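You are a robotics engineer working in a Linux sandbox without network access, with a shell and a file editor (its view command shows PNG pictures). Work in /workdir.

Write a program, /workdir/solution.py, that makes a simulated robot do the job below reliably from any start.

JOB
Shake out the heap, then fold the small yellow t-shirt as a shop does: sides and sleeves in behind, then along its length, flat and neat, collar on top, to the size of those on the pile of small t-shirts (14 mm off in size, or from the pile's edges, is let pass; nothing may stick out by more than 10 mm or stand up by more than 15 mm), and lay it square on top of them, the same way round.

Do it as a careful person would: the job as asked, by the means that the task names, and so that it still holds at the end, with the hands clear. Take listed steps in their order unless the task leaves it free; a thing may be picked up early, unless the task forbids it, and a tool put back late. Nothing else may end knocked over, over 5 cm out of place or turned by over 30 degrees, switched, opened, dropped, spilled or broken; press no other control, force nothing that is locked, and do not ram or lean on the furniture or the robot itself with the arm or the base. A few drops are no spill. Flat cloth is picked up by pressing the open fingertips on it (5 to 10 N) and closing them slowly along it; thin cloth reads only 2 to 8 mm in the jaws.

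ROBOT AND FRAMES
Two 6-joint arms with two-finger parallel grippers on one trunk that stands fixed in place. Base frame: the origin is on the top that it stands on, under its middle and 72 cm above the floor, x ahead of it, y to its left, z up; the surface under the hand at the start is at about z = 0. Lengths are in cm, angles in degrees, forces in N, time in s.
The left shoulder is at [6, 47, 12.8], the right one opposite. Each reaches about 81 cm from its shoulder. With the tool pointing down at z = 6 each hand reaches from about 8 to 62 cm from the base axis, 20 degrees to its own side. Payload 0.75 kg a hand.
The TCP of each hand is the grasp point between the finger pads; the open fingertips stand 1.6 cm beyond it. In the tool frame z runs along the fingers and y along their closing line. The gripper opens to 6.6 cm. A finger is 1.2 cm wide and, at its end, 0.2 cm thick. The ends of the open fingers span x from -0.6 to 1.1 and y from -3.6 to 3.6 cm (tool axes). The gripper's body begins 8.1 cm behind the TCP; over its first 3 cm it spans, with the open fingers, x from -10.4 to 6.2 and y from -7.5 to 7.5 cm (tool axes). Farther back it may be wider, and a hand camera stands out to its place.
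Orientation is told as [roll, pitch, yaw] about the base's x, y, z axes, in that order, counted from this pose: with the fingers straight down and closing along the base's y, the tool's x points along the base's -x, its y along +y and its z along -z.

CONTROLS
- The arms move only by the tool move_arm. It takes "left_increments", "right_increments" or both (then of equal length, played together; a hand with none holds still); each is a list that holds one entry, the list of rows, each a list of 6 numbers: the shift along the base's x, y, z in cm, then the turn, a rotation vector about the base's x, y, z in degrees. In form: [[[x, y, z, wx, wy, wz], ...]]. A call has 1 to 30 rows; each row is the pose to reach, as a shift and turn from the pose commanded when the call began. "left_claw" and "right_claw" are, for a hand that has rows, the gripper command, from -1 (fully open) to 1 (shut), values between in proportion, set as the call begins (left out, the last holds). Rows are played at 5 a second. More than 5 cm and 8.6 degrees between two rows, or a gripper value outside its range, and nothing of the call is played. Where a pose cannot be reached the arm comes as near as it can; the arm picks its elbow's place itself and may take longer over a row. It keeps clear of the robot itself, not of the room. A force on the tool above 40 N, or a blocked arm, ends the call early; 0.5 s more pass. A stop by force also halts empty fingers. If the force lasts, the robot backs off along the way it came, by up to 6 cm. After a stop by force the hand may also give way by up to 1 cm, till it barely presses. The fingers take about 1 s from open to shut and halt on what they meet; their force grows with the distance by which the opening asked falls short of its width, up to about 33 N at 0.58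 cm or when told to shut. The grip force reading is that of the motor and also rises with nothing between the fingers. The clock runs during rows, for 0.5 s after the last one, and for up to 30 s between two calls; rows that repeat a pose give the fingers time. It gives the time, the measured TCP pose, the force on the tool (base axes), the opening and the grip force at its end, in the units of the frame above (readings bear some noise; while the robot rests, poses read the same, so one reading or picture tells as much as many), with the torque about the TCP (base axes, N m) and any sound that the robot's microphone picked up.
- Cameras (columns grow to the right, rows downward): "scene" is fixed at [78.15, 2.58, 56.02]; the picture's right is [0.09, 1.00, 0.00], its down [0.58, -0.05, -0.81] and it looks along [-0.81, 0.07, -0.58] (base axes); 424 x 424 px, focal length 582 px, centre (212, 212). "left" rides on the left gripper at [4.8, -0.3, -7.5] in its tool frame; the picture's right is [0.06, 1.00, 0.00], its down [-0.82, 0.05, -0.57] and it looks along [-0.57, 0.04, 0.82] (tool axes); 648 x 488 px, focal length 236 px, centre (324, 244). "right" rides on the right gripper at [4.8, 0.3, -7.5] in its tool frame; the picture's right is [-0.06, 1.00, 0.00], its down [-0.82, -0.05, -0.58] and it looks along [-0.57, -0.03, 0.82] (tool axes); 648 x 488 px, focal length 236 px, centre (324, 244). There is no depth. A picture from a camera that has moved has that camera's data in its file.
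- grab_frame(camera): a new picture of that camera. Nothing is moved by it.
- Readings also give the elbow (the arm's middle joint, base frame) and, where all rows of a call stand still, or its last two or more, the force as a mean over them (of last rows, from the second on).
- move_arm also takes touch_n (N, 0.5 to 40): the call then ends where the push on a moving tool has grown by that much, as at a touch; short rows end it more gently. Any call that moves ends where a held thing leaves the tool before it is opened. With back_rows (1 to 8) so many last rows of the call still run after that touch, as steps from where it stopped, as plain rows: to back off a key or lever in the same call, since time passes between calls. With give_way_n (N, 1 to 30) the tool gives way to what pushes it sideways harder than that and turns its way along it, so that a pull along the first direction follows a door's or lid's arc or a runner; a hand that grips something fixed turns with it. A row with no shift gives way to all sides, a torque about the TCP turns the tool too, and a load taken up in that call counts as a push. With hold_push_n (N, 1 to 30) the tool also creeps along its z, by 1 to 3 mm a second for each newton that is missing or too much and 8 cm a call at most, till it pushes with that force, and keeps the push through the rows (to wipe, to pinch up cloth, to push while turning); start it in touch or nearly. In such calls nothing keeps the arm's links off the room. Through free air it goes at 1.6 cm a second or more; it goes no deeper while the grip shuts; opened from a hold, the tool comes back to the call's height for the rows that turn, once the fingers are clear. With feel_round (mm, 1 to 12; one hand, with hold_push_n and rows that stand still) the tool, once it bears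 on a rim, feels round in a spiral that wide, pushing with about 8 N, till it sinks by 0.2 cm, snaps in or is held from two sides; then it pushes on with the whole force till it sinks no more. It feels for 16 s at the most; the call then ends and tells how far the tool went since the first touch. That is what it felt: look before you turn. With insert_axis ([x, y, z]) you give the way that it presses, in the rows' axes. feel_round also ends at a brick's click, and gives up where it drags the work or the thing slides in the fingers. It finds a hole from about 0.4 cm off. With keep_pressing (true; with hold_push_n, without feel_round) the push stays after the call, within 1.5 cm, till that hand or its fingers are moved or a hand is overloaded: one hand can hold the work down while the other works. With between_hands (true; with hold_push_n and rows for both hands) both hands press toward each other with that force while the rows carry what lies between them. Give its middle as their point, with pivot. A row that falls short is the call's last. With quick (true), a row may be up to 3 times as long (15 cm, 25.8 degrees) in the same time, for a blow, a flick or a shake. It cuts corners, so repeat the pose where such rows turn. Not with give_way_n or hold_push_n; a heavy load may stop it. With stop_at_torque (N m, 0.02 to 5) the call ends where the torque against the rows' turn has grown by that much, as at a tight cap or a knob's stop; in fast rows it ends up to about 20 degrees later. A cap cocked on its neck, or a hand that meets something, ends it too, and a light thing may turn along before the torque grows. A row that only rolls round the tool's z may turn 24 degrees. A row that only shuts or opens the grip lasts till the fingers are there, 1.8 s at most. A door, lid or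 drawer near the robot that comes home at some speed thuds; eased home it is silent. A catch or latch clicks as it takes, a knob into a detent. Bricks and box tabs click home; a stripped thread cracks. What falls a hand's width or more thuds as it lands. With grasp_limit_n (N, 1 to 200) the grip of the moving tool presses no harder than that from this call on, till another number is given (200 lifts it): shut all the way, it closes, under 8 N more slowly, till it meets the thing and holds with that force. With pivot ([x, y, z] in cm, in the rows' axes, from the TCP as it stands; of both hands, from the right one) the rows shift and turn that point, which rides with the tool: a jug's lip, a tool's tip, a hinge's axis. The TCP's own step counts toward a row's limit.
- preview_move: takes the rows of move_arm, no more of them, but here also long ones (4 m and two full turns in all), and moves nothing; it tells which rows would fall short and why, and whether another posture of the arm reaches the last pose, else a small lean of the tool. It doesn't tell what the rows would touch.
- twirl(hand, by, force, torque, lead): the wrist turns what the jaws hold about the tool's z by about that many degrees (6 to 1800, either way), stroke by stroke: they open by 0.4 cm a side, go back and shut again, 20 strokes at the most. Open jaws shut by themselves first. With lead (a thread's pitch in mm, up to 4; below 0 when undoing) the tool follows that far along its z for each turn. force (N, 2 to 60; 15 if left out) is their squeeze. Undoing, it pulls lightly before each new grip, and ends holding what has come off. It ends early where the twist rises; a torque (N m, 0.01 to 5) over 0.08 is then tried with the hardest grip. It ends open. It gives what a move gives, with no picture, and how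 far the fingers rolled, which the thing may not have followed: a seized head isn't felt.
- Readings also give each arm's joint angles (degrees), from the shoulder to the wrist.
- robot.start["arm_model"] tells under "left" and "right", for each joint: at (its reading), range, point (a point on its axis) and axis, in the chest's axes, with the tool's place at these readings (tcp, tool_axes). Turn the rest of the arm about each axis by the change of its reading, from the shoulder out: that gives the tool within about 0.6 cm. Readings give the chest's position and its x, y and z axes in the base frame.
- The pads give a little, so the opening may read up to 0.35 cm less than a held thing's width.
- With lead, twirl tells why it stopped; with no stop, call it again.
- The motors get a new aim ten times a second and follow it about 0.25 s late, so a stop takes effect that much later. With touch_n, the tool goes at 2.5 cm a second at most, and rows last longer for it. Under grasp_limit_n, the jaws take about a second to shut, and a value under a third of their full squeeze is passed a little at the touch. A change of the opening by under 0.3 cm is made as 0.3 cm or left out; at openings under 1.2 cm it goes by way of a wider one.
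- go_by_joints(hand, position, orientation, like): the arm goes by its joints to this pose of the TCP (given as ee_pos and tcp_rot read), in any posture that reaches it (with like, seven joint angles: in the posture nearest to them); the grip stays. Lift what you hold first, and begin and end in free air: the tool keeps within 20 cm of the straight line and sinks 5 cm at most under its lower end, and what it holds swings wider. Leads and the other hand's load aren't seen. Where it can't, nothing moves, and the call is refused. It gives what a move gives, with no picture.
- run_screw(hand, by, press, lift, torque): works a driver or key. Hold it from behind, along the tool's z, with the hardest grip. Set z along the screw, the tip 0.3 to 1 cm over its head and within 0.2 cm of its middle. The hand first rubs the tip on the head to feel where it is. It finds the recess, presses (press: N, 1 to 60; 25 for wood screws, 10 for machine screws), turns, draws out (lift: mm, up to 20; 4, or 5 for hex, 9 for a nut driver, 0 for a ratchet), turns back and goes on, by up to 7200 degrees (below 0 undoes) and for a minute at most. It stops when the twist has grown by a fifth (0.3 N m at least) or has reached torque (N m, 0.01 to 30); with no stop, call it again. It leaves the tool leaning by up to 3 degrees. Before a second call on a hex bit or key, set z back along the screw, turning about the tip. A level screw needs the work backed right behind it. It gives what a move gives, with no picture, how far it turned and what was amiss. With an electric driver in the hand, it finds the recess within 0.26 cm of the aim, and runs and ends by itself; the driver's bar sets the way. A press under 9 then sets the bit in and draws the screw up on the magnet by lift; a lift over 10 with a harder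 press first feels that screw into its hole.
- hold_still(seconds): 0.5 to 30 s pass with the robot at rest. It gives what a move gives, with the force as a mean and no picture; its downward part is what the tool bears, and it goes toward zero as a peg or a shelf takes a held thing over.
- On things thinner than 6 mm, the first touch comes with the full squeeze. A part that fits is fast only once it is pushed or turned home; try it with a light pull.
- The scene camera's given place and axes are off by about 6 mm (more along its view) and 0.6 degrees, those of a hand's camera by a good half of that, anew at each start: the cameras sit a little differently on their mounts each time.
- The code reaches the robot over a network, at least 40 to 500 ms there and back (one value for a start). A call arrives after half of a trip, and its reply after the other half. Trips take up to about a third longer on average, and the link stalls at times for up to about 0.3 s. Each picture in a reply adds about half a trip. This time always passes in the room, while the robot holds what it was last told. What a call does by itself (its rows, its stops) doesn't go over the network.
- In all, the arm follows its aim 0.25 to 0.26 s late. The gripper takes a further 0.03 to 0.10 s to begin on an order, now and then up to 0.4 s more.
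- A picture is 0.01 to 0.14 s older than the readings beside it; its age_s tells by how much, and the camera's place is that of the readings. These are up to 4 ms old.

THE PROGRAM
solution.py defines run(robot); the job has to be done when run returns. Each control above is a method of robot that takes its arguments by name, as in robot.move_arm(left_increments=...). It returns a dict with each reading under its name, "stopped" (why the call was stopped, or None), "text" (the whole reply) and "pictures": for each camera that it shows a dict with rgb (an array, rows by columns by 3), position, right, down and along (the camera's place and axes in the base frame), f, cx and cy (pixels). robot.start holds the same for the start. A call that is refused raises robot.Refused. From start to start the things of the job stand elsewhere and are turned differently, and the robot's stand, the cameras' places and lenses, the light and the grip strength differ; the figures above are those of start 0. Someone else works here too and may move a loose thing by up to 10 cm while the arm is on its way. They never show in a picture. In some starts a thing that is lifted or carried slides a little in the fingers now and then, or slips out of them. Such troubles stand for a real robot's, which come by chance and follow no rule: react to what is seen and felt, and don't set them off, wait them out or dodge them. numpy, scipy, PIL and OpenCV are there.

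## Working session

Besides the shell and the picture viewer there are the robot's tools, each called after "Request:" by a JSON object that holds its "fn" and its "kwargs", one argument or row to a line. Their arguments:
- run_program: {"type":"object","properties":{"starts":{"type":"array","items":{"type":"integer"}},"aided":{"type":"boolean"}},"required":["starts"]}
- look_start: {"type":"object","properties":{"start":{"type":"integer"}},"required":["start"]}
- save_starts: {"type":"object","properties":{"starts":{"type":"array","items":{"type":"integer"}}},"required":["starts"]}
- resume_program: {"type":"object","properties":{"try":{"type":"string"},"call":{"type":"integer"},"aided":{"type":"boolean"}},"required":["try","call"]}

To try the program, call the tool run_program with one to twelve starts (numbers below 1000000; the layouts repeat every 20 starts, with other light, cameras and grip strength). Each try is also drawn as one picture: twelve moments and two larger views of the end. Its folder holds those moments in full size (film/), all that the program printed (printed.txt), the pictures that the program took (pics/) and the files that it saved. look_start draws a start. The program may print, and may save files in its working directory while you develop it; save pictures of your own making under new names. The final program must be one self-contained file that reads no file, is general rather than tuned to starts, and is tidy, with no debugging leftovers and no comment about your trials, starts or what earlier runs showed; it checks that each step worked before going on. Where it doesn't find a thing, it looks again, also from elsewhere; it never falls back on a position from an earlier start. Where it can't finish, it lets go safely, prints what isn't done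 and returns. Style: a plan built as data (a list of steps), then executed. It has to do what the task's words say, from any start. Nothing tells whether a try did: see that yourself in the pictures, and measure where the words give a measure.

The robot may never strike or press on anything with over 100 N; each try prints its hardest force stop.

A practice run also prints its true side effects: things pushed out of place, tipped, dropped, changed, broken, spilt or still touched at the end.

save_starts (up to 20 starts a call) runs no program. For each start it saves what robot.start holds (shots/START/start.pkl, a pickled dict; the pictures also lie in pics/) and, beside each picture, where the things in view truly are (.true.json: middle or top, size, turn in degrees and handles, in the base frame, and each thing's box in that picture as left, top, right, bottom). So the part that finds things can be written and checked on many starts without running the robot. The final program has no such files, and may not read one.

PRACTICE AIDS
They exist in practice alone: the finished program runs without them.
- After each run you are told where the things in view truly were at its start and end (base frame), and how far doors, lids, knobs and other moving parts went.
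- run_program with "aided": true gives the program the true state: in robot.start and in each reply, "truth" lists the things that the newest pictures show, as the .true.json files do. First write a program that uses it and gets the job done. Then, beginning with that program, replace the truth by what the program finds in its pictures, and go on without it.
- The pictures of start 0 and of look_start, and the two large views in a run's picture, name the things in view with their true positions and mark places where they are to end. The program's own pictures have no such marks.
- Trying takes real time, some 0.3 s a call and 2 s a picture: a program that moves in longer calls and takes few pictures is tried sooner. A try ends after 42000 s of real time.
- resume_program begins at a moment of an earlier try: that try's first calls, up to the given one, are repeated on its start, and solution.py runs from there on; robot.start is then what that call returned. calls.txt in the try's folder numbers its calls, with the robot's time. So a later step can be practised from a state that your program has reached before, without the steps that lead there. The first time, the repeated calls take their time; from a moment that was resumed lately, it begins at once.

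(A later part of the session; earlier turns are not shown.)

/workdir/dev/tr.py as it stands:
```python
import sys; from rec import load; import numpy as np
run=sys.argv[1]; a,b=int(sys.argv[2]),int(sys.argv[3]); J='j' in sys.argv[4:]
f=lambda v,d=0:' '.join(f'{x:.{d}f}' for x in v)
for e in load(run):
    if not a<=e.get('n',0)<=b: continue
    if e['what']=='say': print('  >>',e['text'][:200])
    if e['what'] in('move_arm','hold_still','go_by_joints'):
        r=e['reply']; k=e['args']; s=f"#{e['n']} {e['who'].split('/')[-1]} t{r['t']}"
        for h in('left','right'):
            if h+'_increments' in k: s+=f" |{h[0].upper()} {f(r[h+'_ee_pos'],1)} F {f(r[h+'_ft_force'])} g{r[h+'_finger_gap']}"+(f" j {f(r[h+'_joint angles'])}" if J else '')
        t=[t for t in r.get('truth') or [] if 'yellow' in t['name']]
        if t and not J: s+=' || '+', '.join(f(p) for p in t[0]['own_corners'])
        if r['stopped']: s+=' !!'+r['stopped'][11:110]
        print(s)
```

```bash
cd /workdir/dev && python3 tr.py 006_start12 13 41 | cut -c1-220; grep -v shirt /tmp/f_start12/trace.txt | sed -n 20,95p | cut -c1-130
```

```text
#13 go t21.8 |L 24.6 13.8 6.5 F 0 -2 5 g3.49 |R 40.4 -0.3 5.5 F 1 0 4 g3.49 || 41 16 0, 36 14 2, 26 14 0, 40 -1 0
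  >> aim left [25.3 13.1  0. ] [ 0.2 -0.2  0. ] 0.07
  >> aim right [40.7 -0.3  0. ] [-0.2  0.4  0. ] 0.08
#16 take t24.9 |L 25.2 13.4 2.0 F 1 -1 6 g3.49 |R 41.0 0.2 1.6 F -13 -14 7 g3.42 || 41 16 0, 36 14 2, 26 14 0, 41 -1 0
#17 take t27.6 |L 25.2 13.2 2.0 F 0 -4 9 g0.26 |R 41.1 0.3 1.6 F -4 -6 12 g0.26 || 41 16 0, 36 14 2, 25 13 0, 41 -0 0
#18 go t29.9 |L 29.7 12.5 30.5 F -6 8 -8 g0.26 |R 30.0 -5.6 29.6 F -0 1 -5 g0.26 || 35 -1 2, 34 10 14, 30 12 29, 30 -6 28
#19 go t31.3 |L 29.9 14.5 31.1 F -8 10 -10 g0.26 |R 30.1 -8.5 31.1 F -8 -13 -11 g0.26 || 34 -3 3, 35 9 12, 30 14 29, 30 -10 30
  >> stretch 23.4 23.1 0.31
#20 go t32.5 |L 30.3 15.6 30.6 F 11 -13 9 g0.26 |R 30.2 -9.9 31.0 F -9 -14 -12 g0.26 || 33 -3 3, 35 8 11, 30 15 29, 30 -11 30
  >> stretch 26.4 25.8 0.65
#21 go t33.7 |L 30.2 17.2 30.6 F 9 -12 10 g0.26 |R 30.3 -11.0 30.5 F 10 15 12 g0.26 || 32 -3 3, 34 9 11, 30 17 29, 30 -12 29
  >> stretch 29.4 28.5 0.92
#22 fling t35.5 |L 29.8 17.7 30.9 F -8 8 -9 g0.26 |R 30.1 -11.4 31.0 F -8 -12 -11 g0.26 || 31 -8 2, 30 14 7, 30 17 29, 30 -12 30
#24 go t39.2 |L 41.5 16.1 2.3 F -9 7 2 g0.26 |R 41.9 -9.7 2.4 F -9 -10 1 g0.26 || 17 -11 0, 18 16 1, 42 16 0, 42 -11 1
#26 let_go t42.9 |L 41.5 15.4 9.6 F 1 -0 -6 g2.98 |R 42.1 -9.6 9.6 F 2 2 -6 g3.04 || 17 -11 0, 18 16 1, 43 15 1, 44 -11 1
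  >> did (2, 3)
#27 park t45.0 |L 27.3 29.3 41.0 F -1 0 -7 g6.56 |R 27.9 -19.4 40.6 F -2 -1 -8 g6.56 || 17 -11 0, 18 16 1, 43 15 1, 44 -11 1
  >> state 0.63 True True 0.0 [np.float64(14.6), np.float64(13.9)] [0.02 0.03] [True, True, True, True]
#30 go t48.9 |L 19.4 15.4 5.8 F 1 -2 5 g3.46 |R 17.4 -8.2 6.1 F 0 1 4 g3.46 || 17 -11 0, 18 16 1, 43 15 1, 44 -11 1
  >> aim right [17.4 -9.2  0. ] [0. 0. 0.] 0.11
  >> aim left [19.2 14.6  0. ] [ 0.4 -0.3  0. ] 0.06
#33 take t52.1 |L 19.6 14.9 2.0 F 1 -0 13 g3.46 |R 17.2 -8.4 1.7 F 0 2 14 g3.42 || 17 -11 0, 18 15 0, 43 15 1, 44 -11 1
#34 take t58.5 |L 19.2 14.6 2.0 F -2 -2 10 g0.32 |R 17.2 -8.5 1.6 F -1 -2 11 g0.29 || 17 -10 0, 19 15 1, 43 15 1, 43 -11 1
#35 go t60.9 |L 29.3 14.7 39.6 F -7 8 -13 g0.29 |R 30.2 -9.2 39.5 F -1 -1 -7 g0.29 || 30 -10 38, 29 15 38, 28 18 11, 28 -11 13
#37 go t65.2 |L 13.2 14.0 2.8 F 2 -1 4 g0.26 |R 12.9 -8.2 2.9 F -0 2 6 g0.29 || 12 -10 2, 12 14 2, 35 20 0, 35 -8 0
#39 let_go t68.8 |L 13.0 14.1 10.4 F 0 -1 -6 g2.98 |R 13.0 -8.4 10.4 F 0 1 -6 g2.98 || 12 -11 0, 12 14 1, 35 20 0, 35 -8 0
  >> did hem
#40 park t71.0 |L 27.2 29.6 40.5 F -7 3 -12 g6.56 |R 27.5 -20.3 41.1 F -7 -7 -13 g6.59 || 12 -11 0, 12 14 1, 35 20 0, 35 -8 0
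#11 calibrate/look {'camera': 'left'} t=None real=1
#12 calibrate/look {'camera': 'right'} t=None real=1
  >> cal {'left': 999, 'right': 999} {'left': [0.0, 0.0, 0.0, 0.0, 0.0, 0.0, 0.0, 0.0, 0.0, 0.0, 0.0, 0.0], 'right': [0.0, 0.0, 0.
  >> state 0.13 False True 0.0 0.0 [ 0.3 12.2] [True, False, True, True]
#13 fling/take/go {'quick': True, 'left_claw': -0.06060606060606055, 'right_claw': -0.06060606060606055} t=8.3 real=1
      left 6 [np.float64(26.61), np.float64(13.9), np.float64(5.9)] [np.float64(-0.0), np.float64(0.0), np.float64(-16.3)] F [0.3,
      right 6 [np.float64(40.25), np.float64(1.17), np.float64(5.8)] [np.float64(0.0), np.float64(-20.0), np.float64(114.8)] F [-0
#14 fling/take/look {'camera': 'left'} t=None real=1
  >> aim left [26.6 13.9  0. ] [-0.1  0.5  0. ] 0.09
#15 fling/take/look {'camera': 'right'} t=None real=1
  >> aim right [40.   1.7  0. ] [-0.2  0.1  0. ] 0.29
#16 fling/take {} t=9.600000000000001 real=1
      left 3 [np.float64(26.61), np.float64(13.9), np.float64(1.7)] [np.float64(0.0), np.float64(0.0), np.float64(-16.3)] F [0.3, 
      right 3 [np.float64(40.25), np.float64(1.17), np.float64(1.6)] [np.float64(0.0), np.float64(-20.0), np.float64(114.8)] F [-0
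#17 fling/take {'hold_push_n': 8.0, 'left_claw': 1.0, 'right_claw': 1.0} t=12.900000000000002 real=1
      left 3 [np.float64(26.61), np.float64(13.9), np.float64(1.7)] [np.float64(0.0), np.float64(0.0), np.float64(-16.3)] F [0.3, 
      right 3 [np.float64(40.25), np.float64(1.17), np.float64(1.6)] [np.float64(-0.0), np.float64(-20.0), np.float64(114.8)] F [-
#18 fling/carry/go {'quick': True} t=14.800000000000002 real=1
      left 6 [np.float64(27.0), np.float64(9.49), np.float64(33.55)] [np.float64(-6.7), np.float64(-13.4), np.float64(-63.1)] F [0
      right 6 [np.float64(27.0), np.float64(-7.49), np.float64(33.55)] [np.float64(5.9), np.float64(-13.8), np.float64(66.4)] F [-
#19 fling/carry/go {} t=15.900000000000002 real=1
      left 2 [np.float64(27.0), np.float64(11.97), np.float64(33.59)] [np.float64(-2.2), np.float64(-4.5), np.float64(-63.8)] F [0
      right 2 [np.float64(27.0), np.float64(-9.97), np.float64(33.59)] [np.float64(1.9), np.float64(-4.6), np.float64(67.1)] F [-0
  >> stretch 21.7 21.7 -0.01
#20 fling/carry/go {} t=16.8 real=1
      left 1 [np.float64(27.0), np.float64(13.58), np.float64(33.6)] [np.float64(0.0), np.float64(-0.0), np.float64(-63.9)] F [0.3
      right 1 [np.float64(27.0), np.float64(-11.58), np.float64(33.6)] [np.float64(-0.0), np.float64(0.0), np.float64(67.2)] F [-0
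  >> stretch 25.2 25.2 -0.01
#21 fling/carry/go {} t=17.7 real=1
      left 1 [np.float64(27.0), np.float64(15.33), np.float64(33.6)] [np.float64(0.0), np.float64(0.0), np.float64(-63.9)] F [0.3,
      right 1 [np.float64(27.0), np.float64(-13.33), np.float64(33.6)] [np.float64(0.0), np.float64(0.0), np.float64(67.2)] F [-0.
  >> stretch 28.7 28.7 -0.01
#22 fling/carry/go {} t=18.599999999999998 real=1
      left 1 [np.float64(27.0), np.float64(17.08), np.float64(33.6)] [np.float64(0.0), np.float64(0.0), np.float64(-63.9)] F [0.3,
      right 1 [np.float64(27.0), np.float64(-15.08), np.float64(33.6)] [np.float64(0.0), np.float64(0.0), np.float64(67.2)] F [-0.
  >> stretch 32.2 32.2 -0.01
#23 fling/carry/go {} t=19.499999999999996 real=1
      left 1 [np.float64(27.0), np.float64(18.83), np.float64(33.6)] [np.float64(0.0), np.float64(0.0), np.float64(-63.9)] F [0.3,
      right 1 [np.float64(27.0), np.float64(-16.83), np.float64(33.6)] [np.float64(0.0), np.float64(0.0), np.float64(67.2)] F [-0.
  >> stretch 35.7 35.7 -0.01
#24 fling/carry/go {} t=20.399999999999995 real=1
      left 1 [np.float64(27.0), np.float64(19.0), np.float64(33.6)] [np.float64(0.0), np.float64(0.0), np.float64(-63.9)] F [0.3, 
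      right 1 [np.float64(27.0), np.float64(-17.0), np.float64(33.6)] [np.float64(0.0), np.float64(0.0), np.float64(67.2)] F [-0.3
  >> stretch 36 36.0 0.0
#25 fling {'quick': True} t=21.899999999999995 real=1
      left 4 [np.float64(27.0), np.float64(19.0), np.float64(33.6)] [np.float64(0.0), np.float64(0.0), np.float64(-63.9)] F [0.3, 
      right 4 [np.float64(27.0), np.float64(-17.0), np.float64(33.6)] [np.float64(0.0), np.float64(0.0), np.float64(67.2)] F [-0.3
#26 fling/look {'camera': 'scene'} t=None real=1
#27 fling/carry/go {'quick': True} t=24.799999999999997 real=1
      left 11 [np.float64(45.5), np.float64(18.5), np.float64(2.6)] [np.float64(0.0), np.float64(0.0), np.float64(-63.9)] F [0.3, 
      right 11 [np.float64(45.5), np.float64(-16.5), np.float64(2.6)] [np.float64(0.0), np.float64(0.0), np.float64(67.2)] F [-0.3
#28 fling/let_go {'left_claw': 0.09090909090909083, 'right_claw': 0.09090909090909083} t=26.9 real=1
      left 7 [np.float64(45.5), np.float64(18.5), np.float64(11.6)] [np.float64(0.0), np.float64(0.0), np.float64(-63.9)] F [0.3, 
      right 7 [np.float64(45.5), np.float64(-16.5), np.float64(11.6)] [np.float64(0.0), np.float64(0.0), np.float64(67.2)] F [-0.3
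  >> did (2, 3)
#29 survey/park {'quick': True, 'left_claw': -1.0, 'right_claw': -1.0} t=28.599999999999998 real=1
      left 5 [np.float64(27.0), np.float64(28.91), np.float64(41.55)] [np.float64(-0.0), np.float64(-15.0), np.float64(-90.0)] F [
      right 5 [np.float64(27.0), np.float64(-20.91), np.float64(41.55)] [np.float64(-0.0), np.float64(-15.0), np.float64(90.1)] F 
#30 survey/look {'camera': 'left'} t=None real=2
#31 survey/look {'camera': 'right'} t=None real=2
  >> state 0.73 True False 0.0 0.94 [20.4 20.3] [True, True, True, True]
#32 fling/take/go {'quick': True, 'left_claw': -0.06060606060606055, 'right_claw': -0.06060606060606055} t=30.499999999999996 real
      left 6 [np.float64(22.33), np.float64(12.86), np.float64(5.9)] [np.float64(0.0), np.float64(0.0), np.float64(-50.0)] F [0.3,
      right 6 [np.float64(22.28), np.float64(-10.95), np.float64(5.9)] [np.float64(0.0), np.float64(-0.0), np.float64(43.1)] F [-0
#33 fling/take/look {'camera': 'left'} t=None real=2
  >> aim left [22.3 12.9  0. ] [ 0.2 -0.1  0. ] 0.09
#34 fling/take/look {'camera': 'right'} t=None real=2
  >> aim right [ 22.3 -11.    0. ] [0.2 0.2 0. ] 0.08
#35 fling/take {} t=31.799999999999997 real=2
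      left 3 [np.float64(22.53), np.float64(12.76), np.float64(1.7)] [np.float64(0.0), np.float64(0.0), np.float64(-50.0)] F [0.3,
      right 3 [np.float64(22.48), np.float64(-10.76), np.float64(1.7)] [np.float64(0.0), np.float64(0.0), np.float64(43.0)] F [-0.
#36 fling/take {'hold_push_n': 8.0, 'left_claw': 1.0, 'right_claw': 1.0} t=35.099999999999994 real=2
      left 3 [np.float64(22.53), np.float64(12.76), np.float64(1.7)] [np.float64(0.0), np.float64(0.0), np.float64(-50.0)] F [0.3,
      right 3 [np.float64(22.48), np.float64(-10.76), np.float64(1.7)] [np.float64(0.0), np.float64(0.0), np.float64(43.0)] F [-0.
#37 fling/carry/go {'quick': True} t=37.199999999999996 real=2
      left 7 [np.float64(20.11), np.float64(10.46), np.float64(38.58)] [np.float64(-7.2), np.float64(-6.9), np.float64(-22.4)] F [
```

Request:
{"fn": "run_program", "kwargs": {
  "starts": [0,3,4,6,15,1,12,17,2,5,9,10],
  "aided": true
}}

```text
start 0: the program ran to its end; ended at 174 s after 129 calls; force stops 2, the hardest at 162 N; side effects: nieta pile was pushed out of place; nieta pile was pushed out of place; picture: runs/010_start0/film.png
truly, at the start (base frame, cm): small yellow t-shirt middle [35.6, 7.1, 2.1], its own corners (two of the hem, then the upper outer ends) [[42.1, -0.5, 0.2], [41.7, 4.7, 2.2], [45.3, 14.6, 0.3], [25.8, 5.3, 0.1]], the middle of its top edge [40.3, 14.9, 0.8], 26% lying open; folded white t-shirt middle [29.0, -26.8, 3.0], turned -112.0 degrees; folded pink t-shirt middle [29.2, -27.2, 1.0], turned -113.0 degrees
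truly, at the end (base frame, cm): small yellow t-shirt middle [24.1, -27.6, 2.1], its own corners (two of the hem, then the upper outer ends) [[26.0, -7.9, 0.4], [42.2, -25.8, 2.6], [16.7, -36.3, 2.3], [14.4, -30.7, 0.4]], the middle of its top edge [25.9, -30.9, 2.2], 51% lying open; folded pink t-shirt middle [29.6, -33.9, 1.0], turned -118.0 degrees; folded white t-shirt middle [30.1, -52.2, 1.0], turned -109.0 degrees
truly, parts that move: lowest towel arm turns from 0 (shut) to 122 (open) degrees: 42 at the start, 42 to 42 on the way, 42 at the end; top towel arm turns from 0 (shut) to 122 (open) degrees: 12 at the start, 12 to 12 on the way, 12 at the end

start 3: the program ran to its end; ended at 166 s after 112 calls; force stops 2, the hardest at 101 N; side effects: none; picture: runs/010_start3/film.png
truly, at the start (base frame, cm): small yellow t-shirt middle [35.6, 7.0, 2.1], its own corners (two of the hem, then the upper outer ends) [[40.4, -1.7, 0.2], [41.1, 3.5, 2.2], [46.6, 12.5, 0.3], [25.6, 7.3, 0.1]], the middle of its top edge [41.7, 13.8, 0.8], 27% lying open; folded white t-shirt middle [28.0, -32.2, 3.0], turned -97.0 degrees; folded pink t-shirt middle [28.3, -32.5, 1.0], turned -99.0 degrees; glass cloth middle [74.2, 21.5, 16.1], its own corners [[80.5, 31.3, 5.9], [66.7, 13.7, 5.7], [67.9, 12.6, 6.0], [82.0, 29.5, 6.0]], 13% lying open; lowest towel arm middle [76.5, 24.4, 26.0], turned to 42.0 degrees (shut 0.0, open 122.0)
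truly, at the end (base frame, cm): small yellow t-shirt middle [37.2, -0.6, 1.0], its own corners (two of the hem, then the upper outer ends) [[26.8, 13.3, 1.0], [50.6, 6.6, 0.8], [38.7, -0.7, 1.5], [40.2, -3.4, 0.5]], the middle of its top edge [40.0, 1.0, 2.3], 43% lying open; folded white t-shirt middle [28.0, -32.2, 3.0], turned -97.0 degrees; folded pink t-shirt middle [28.3, -32.5, 1.0], turned -99.0 degrees
truly, parts that move: lowest towel arm turns from 0 (shut) to 122 (open) degrees: 42 at the start, 42 to 42 on the way, 42 at the end; top towel arm turns from 0 (shut) to 122 (open) degrees: 12 at the start, 12 to 12 on the way, 12 at the end

start 4: the program ran to its end; ended at 171 s after 130 calls; force stops 2, the hardest at 92 N; side effects: nieta pile tipped; nieta pile on the floor; nieta tee is still touched; picture: runs/010_start4/film.png
truly, at the start (base frame, cm): small yellow t-shirt middle [40.7, 2.1, 2.1], its own corners (two of the hem, then the upper outer ends) [[49.9, -1.6, 0.2], [47.2, 2.8, 2.2], [45.9, 13.3, 0.3], [32.8, -3.9, 0.1]], the middle of its top edge [41.2, 11.3, 0.8], 26% lying open; folded white t-shirt middle [27.2, -47.7, 3.0], turned -84.0 degrees; folded pink t-shirt middle [27.5, -47.9, 1.0], turned -85.0 degrees
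truly, at the end (base frame, cm): small yellow t-shirt middle [21.6, -48.5, 1.9], its own corners (two of the hem, then the upper outer ends) [[20.4, -29.9, 0.2], [37.9, -43.4, 0.5], [17.8, -59.6, 2.6], [18.6, -50.3, 0.1]], the middle of its top edge [18.3, -54.5, 0.9], 43% lying open; folded pink t-shirt middle [28.4, -59.4, 1.0], turned -82.0 degrees
truly, parts that move: lowest towel arm turns from 0 (shut) to 122 (open) degrees: 42 at the start, 42 to 42 on the way, 42 at the end

start 6: the program ran to its end; ended at 189 s after 147 calls; force stops 1, the hardest at 154 N; side effects: none; picture: runs/010_start6/film.png
truly, at the start (base frame, cm): small yellow t-shirt middle [35.8, 7.2, 2.1], its own corners (two of the hem, then the upper outer ends) [[45.7, 6.8, 0.2], [41.7, 10.0, 2.2], [36.9, 19.5, 0.3], [30.3, -1.1, 0.1]], the middle of its top edge [33.2, 16.0, 0.8], 26% lying open; folded white t-shirt middle [30.0, -31.6, 3.0], turned -59.0 degrees; folded pink t-shirt middle [30.4, -31.6, 1.0], turned -60.0 degrees; glass cloth middle [74.2, 21.5, 16.1], its own corners [[80.5, 31.3, 5.9], [66.7, 13.7, 5.7], [67.9, 12.6, 6.0], [82.0, 29.5, 6.0]], 13% lying open; lowest towel arm middle [76.5, 24.4, 26.0], turned to 42.0 degrees (shut 0.0, open 122.0)
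truly, at the end (base frame, cm): small yellow t-shirt middle [31.6, -34.8, 2.7], its own corners (two of the hem, then the upper outer ends) [[39.6, -30.5, 1.4], [38.4, -34.8, 1.5], [31.7, -40.5, 0.7], [27.6, -33.2, 4.6]], the middle of its top edge [37.5, -33.9, 4.7], 24% lying open; folded white t-shirt middle [21.8, -26.1, 3.0], turned -51.0 degrees; folded pink t-shirt middle [23.4, -26.5, 1.0], turned -52.0 degrees
truly, parts that move: lowest towel arm turns from 0 (shut) to 122 (open) degrees: 42 at the start, 42 to 42 on the way, 42 at the end; top towel arm turns from 0 (shut) to 122 (open) degrees: 12 at the start, 12 to 12 on the way, 12 at the end

start 15: the program ran to its end; ended at 288 s after 158 calls; force stops 2, the hardest at 74 N; side effects: none; picture: runs/010_start15/film.png
truly, at the start (base frame, cm): small yellow t-shirt middle [35.7, 7.2, 2.1], its own corners (two of the hem, then the upper outer ends) [[45.2, 4.1, 0.2], [42.2, 8.3, 2.2], [40.0, 18.7, 0.3], [28.3, 0.5, 0.1]], the middle of its top edge [35.6, 16.3, 0.8], 26% lying open; folded white t-shirt middle [29.2, -41.0, 3.0], turned -91.0 degrees; folded pink t-shirt middle [29.5, -41.3, 1.0], turned -92.0 degrees; top towel arm middle [71.7, 31.3, 35.0], turned to 12.0 degrees (shut 0.0, open 122.0)
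truly, at the end (base frame, cm): small yellow t-shirt middle [28.6, -40.6, 4.0], its own corners (two of the hem, then the upper outer ends) [[36.2, -25.3, 1.5], [39.0, -49.2, 3.7], [27.7, -52.8, 4.3], [25.7, -37.6, 4.3]], the middle of its top edge [35.3, -44.3, 4.6], 41% lying open; top towel arm middle [71.7, 31.3, 35.0], turned to 12.0 degrees (shut 0.0, open 122.0)
truly, parts that move: top towel arm turns from 0 (shut) to 122 (open) degrees: 12 at the start, 12 to 12 on the way, 12 at the end; lowest towel arm turns from 0 (shut) to 122 (open) degrees: 42 at the start, 42 to 42 on the way, 42 at the end; second towel arm turns from 0 (shut) to 122 (open) degrees: 77 at the start, 77 to 77 on the way, 77 at the end

start 1: the program ran to its end; ended at 127 s after 89 calls; force stops 1, the hardest at 51 N; side effects: none; picture: runs/010_start1/film.png
truly, at the start (base frame, cm): small yellow t-shirt middle [35.6, 7.6, 2.1], its own corners (two of the hem, then the upper outer ends) [[36.0, 17.5, 0.2], [32.7, 13.5, 2.2], [23.3, 8.7, 0.3], [43.9, 2.1, 0.1]], the middle of its top edge [26.8, 5.0, 0.8], 26% lying open; top towel arm middle [71.7, 31.3, 35.0], turned to 12.0 degrees (shut 0.0, open 122.0); glass cloth middle [74.2, 21.5, 16.1], its own corners [[80.5, 31.3, 5.9], [66.7, 13.7, 5.7], [67.9, 12.6, 6.0], [82.0, 29.5, 6.0]], 13% lying open; lowest towel arm middle [76.5, 24.4, 26.0], turned to 42.0 degrees (shut 0.0, open 122.0); folded white t-shirt middle [27.6, -42.1, 3.0], turned -107.0 degrees; folded pink t-shirt middle [27.8, -42.4, 1.0], turned -108.0 degrees
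truly, at the end (base frame, cm): small yellow t-shirt middle [35.7, 5.0, 1.5], its own corners (two of the hem, then the upper outer ends) [[41.3, 15.4, 1.6], [47.4, 4.5, 1.9], [36.6, 6.2, 0.5], [31.3, 7.4, 0.9]], the middle of its top edge [39.3, 6.7, 4.1], 31% lying open; folded white t-shirt middle [27.6, -42.1, 3.0], turned -107.0 degrees; top towel arm middle [71.7, 31.3, 35.0], turned to 12.0 degrees (shut 0.0, open 122.0)
truly, parts that move: top towel arm turns from 0 (shut) to 122 (open) degrees: 12 at the start, 12 to 12 on the way, 12 at the end; lowest towel arm turns from 0 (shut) to 122 (open) degrees: 42 at the start, 42 to 42 on the way, 42 at the end

start 12: the program ran to its end; ended at 207 s after 114 calls; force stops 1, the hardest at 88 N; side effects: none; picture: runs/010_start12/film.png
truly, at the start (base frame, cm): small yellow t-shirt middle [35.7, 7.5, 2.1], its own corners (two of the hem, then the upper outer ends) [[40.8, 16.0, 0.2], [36.0, 14.0, 2.2], [25.5, 14.3, 0.3], [40.5, -1.2, 0.1]], the middle of its top edge [26.7, 9.4, 0.8], 27% lying open; folded white t-shirt middle [29.1, -32.9, 3.0], turned -71.0 degrees; folded pink t-shirt middle [29.5, -33.1, 1.0], turned -72.0 degrees; glass cloth middle [74.2, 21.5, 16.1], its own corners [[80.5, 31.3, 5.9], [66.7, 13.7, 5.7], [67.9, 12.6, 6.0], [82.0, 29.5, 6.0]], 13% lying open; lowest towel arm middle [76.5, 24.4, 26.0], turned to 42.0 degrees (shut 0.0, open 122.0)
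truly, at the end (base frame, cm): small yellow t-shirt middle [37.3, -0.8, 0.9], its own corners (two of the hem, then the upper outer ends) [[20.1, 1.3, 0.2], [32.8, 16.3, 0.3], [46.7, -6.3, 2.0], [32.1, -9.2, 2.8]], the middle of its top edge [43.5, -12.9, 0.2], 55% lying open; folded white t-shirt middle [29.1, -32.9, 3.0], turned -71.0 degrees; folded pink t-shirt middle [29.5, -33.1, 1.0], turned -72.0 degrees
truly, parts that move: lowest towel arm turns from 0 (shut) to 122 (open) degrees: 42 at the start, 42 to 42 on the way, 42 at the end; top towel arm turns from 0 (shut) to 122 (open) degrees: 12 at the start, 12 to 12 on the way, 12 at the end

start 17: the program ran to its end; ended at 181 s after 124 calls; force stops 1, the hardest at 83 N; side effects: nieta pile was pushed out of place; nieta pile was pushed out of place; picture: runs/010_start17/film.png
truly, at the start (base frame, cm): small yellow t-shirt middle [35.3, 7.5, 2.1], its own corners (two of the hem, then the upper outer ends) [[27.9, 14.2, 0.2], [29.0, 9.1, 2.2], [26.7, -1.2, 0.3], [44.8, 10.5, 0.1]], the middle of its top edge [31.8, -0.9, 0.8], 27% lying open; folded white t-shirt middle [35.3, -25.9, 3.0], turned -122.0 degrees; folded pink t-shirt middle [35.4, -26.3, 1.0], turned -123.0 degrees; top towel arm middle [71.7, 31.3, 35.0], turned to 12.0 degrees (shut 0.0, open 122.0); glass cloth middle [74.2, 21.5, 16.1], its own corners [[80.5, 31.3, 5.9], [66.7, 13.7, 5.7], [67.9, 12.6, 6.0], [82.0, 29.5, 6.0]], 13% lying open
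truly, at the end (base frame, cm): small yellow t-shirt middle [31.0, -24.0, 2.1], its own corners (two of the hem, then the upper outer ends) [[39.9, -12.9, 1.5], [48.8, -27.9, 0.2], [27.1, -27.8, 3.7], [17.8, -24.6, 0.2]], the middle of its top edge [25.4, -26.5, 2.5], 38% lying open; folded pink t-shirt middle [33.8, -37.6, 1.0], turned -141.0 degrees; folded white t-shirt middle [27.1, -42.6, 2.9], turned -131.0 degrees
truly, parts that move: top towel arm turns from 0 (shut) to 122 (open) degrees: 12 at the start, 12 to 12 on the way, 12 at the end; lowest towel arm turns from 0 (shut) to 122 (open) degrees: 42 at the start, 42 to 42 on the way, 42 at the end

start 2: the program ran to its end; ended at 171 s after 102 calls; force stops 0; side effects: none; picture: runs/010_start2/film.png
truly, at the start (base frame, cm): small yellow t-shirt middle [35.2, 7.4, 2.1], its own corners (two of the hem, then the upper outer ends) [[25.3, 8.2, 0.2], [29.2, 4.8, 2.2], [33.6, -4.8, 0.3], [41.0, 15.5, 0.1]], the middle of its top edge [37.5, -1.5, 0.8], 26% lying open; top towel arm middle [71.7, 31.3, 35.0], turned to 12.0 degrees (shut 0.0, open 122.0); folded white t-shirt middle [33.8, -41.1, 3.0], turned -75.0 degrees; glass cloth middle [74.2, 21.5, 16.1], its own corners [[80.5, 31.3, 5.9], [66.7, 13.7, 5.7], [67.9, 12.6, 6.0], [82.0, 29.5, 6.0]], 13% lying open; folded pink t-shirt middle [34.1, -41.3, 1.0], turned -77.0 degrees; lowest towel arm middle [76.5, 24.4, 26.0], turned to 42.0 degrees (shut 0.0, open 122.0)
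truly, at the end (base frame, cm): small yellow t-shirt middle [36.9, 7.3, 1.2], its own corners (two of the hem, then the upper outer ends) [[44.2, 13.5, 1.4], [51.1, 3.3, 1.4], [36.5, 9.2, 1.1], [32.4, 6.4, 1.0]], the middle of its top edge [42.4, 10.2, 1.6], 38% lying open; folded white t-shirt middle [33.8, -41.1, 3.0], turned -75.0 degrees; folded pink t-shirt middle [34.1, -41.3, 1.0], turned -77.0 degrees; top towel arm middle [71.7, 31.3, 35.0], turned to 12.0 degrees (shut 0.0, open 122.0)
truly, parts that move: top towel arm turns from 0 (shut) to 122 (open) degrees: 12 at the start, 12 to 12 on the way, 12 at the end; lowest towel arm turns from 0 (shut) to 122 (open) degrees: 42 at the start, 42 to 42 on the way, 42 at the end; second towel arm turns from 0 (shut) to 122 (open) degrees: 77 at the start, 77 to 77 on the way, 77 at the end

start 5: the program ran to its end; ended at 168 s after 108 calls; force stops 0; side effects: none; picture: runs/010_start5/film.png
truly, at the start (base frame, cm): small yellow t-shirt middle [35.2, 7.4, 2.1], its own corners (two of the hem, then the upper outer ends) [[25.3, 8.2, 0.2], [29.2, 4.8, 2.2], [33.6, -4.8, 0.3], [41.0, 15.5, 0.1]], the middle of its top edge [37.4, -1.5, 0.8], 26% lying open; folded white t-shirt middle [28.9, -29.0, 3.0], turned -58.0 degrees; folded pink t-shirt middle [29.3, -29.1, 1.0], turned -59.0 degrees
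truly, at the end (base frame, cm): small yellow t-shirt middle [28.2, -0.4, 0.9], its own corners (two of the hem, then the upper outer ends) [[35.1, 19.1, 0.5], [46.7, 1.6, 0.8], [25.3, -9.9, 2.3], [18.8, 0.5, 0.1]], the middle of its top edge [16.6, -10.6, 0.2], 58% lying open; folded white t-shirt middle [28.9, -29.0, 3.0], turned -58.0 degrees; folded pink t-shirt middle [29.3, -29.1, 1.0], turned -59.0 degrees
truly, parts that move: lowest towel arm turns from 0 (shut) to 122 (open) degrees: 42 at the start, 42 to 42 on the way, 42 at the end; top towel arm turns from 0 (shut) to 122 (open) degrees: 12 at the start, 12 to 12 on the way, 12 at the end

start 9: the program ran to its end; ended at 187 s after 114 calls; force stops 2, the hardest at 113 N; side effects: none; picture: runs/010_start9/film.png
truly, at the start (base frame, cm): small yellow t-shirt middle [35.2, 7.3, 2.1], its own corners (two of the hem, then the upper outer ends) [[25.3, 6.5, 0.2], [29.7, 3.8, 2.2], [35.7, -4.9, 0.3], [39.5, 16.3, 0.1]], the middle of its top edge [38.9, -1.0, 0.8], 27% lying open; folded white t-shirt middle [31.1, -24.8, 3.0], turned -127.0 degrees; folded pink t-shirt middle [31.2, -25.2, 1.0], turned -128.0 degrees
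truly, at the end (base frame, cm): small yellow t-shirt middle [33.2, 13.2, 1.0], its own corners (two of the hem, then the upper outer ends) [[38.9, 29.8, 1.1], [45.0, 8.6, 0.6], [33.5, 8.4, 1.2], [30.1, 12.8, 0.5]], the middle of its top edge [39.1, 11.4, 0.8], 43% lying open; folded white t-shirt middle [31.1, -24.8, 3.0], turned -127.0 degrees; folded pink t-shirt middle [31.2, -25.2, 1.0], turned -128.0 degrees
truly, parts that move: lowest towel arm turns from 0 (shut) to 122 (open) degrees: 42 at the start, 42 to 42 on the way, 42 at the end; top towel arm turns from 0 (shut) to 122 (open) degrees: 12 at the start, 12 to 12 on the way, 12 at the end

start 10: the program ran to its end; ended at 226 s after 147 calls; force stops 2, the hardest at 103 N; side effects: none; picture: runs/010_start10/film.png
truly, at the start (base frame, cm): small yellow t-shirt middle [35.4, 7.5, 2.1], its own corners (two of the hem, then the upper outer ends) [[29.2, 15.3, 0.2], [29.4, 10.1, 2.2], [25.4, 0.4, 0.3], [45.2, 8.9, 0.1]], the middle of its top edge [30.5, -0.2, 0.8], 27% lying open; folded white t-shirt middle [36.2, -32.7, 3.0], turned -53.0 degrees; folded pink t-shirt middle [36.6, -32.8, 1.0], turned -55.0 degrees
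truly, at the end (base frame, cm): small yellow t-shirt middle [39.5, -31.8, 3.7], its own corners (two of the hem, then the upper outer ends) [[23.2, -30.8, 1.3], [39.4, -16.0, 0.2], [46.2, -31.3, 3.5], [38.6, -31.6, 4.5]], the middle of its top edge [41.5, -26.5, 4.8], 44% lying open
truly, parts that move: lowest towel arm turns from 0 (shut) to 122 (open) degrees: 42 at the start, 42 to 42 on the way, 42 at the end; top towel arm turns from 0 (shut) to 122 (open) degrees: 12 at the start, 12 to 12 on the way, 12 at the end
```

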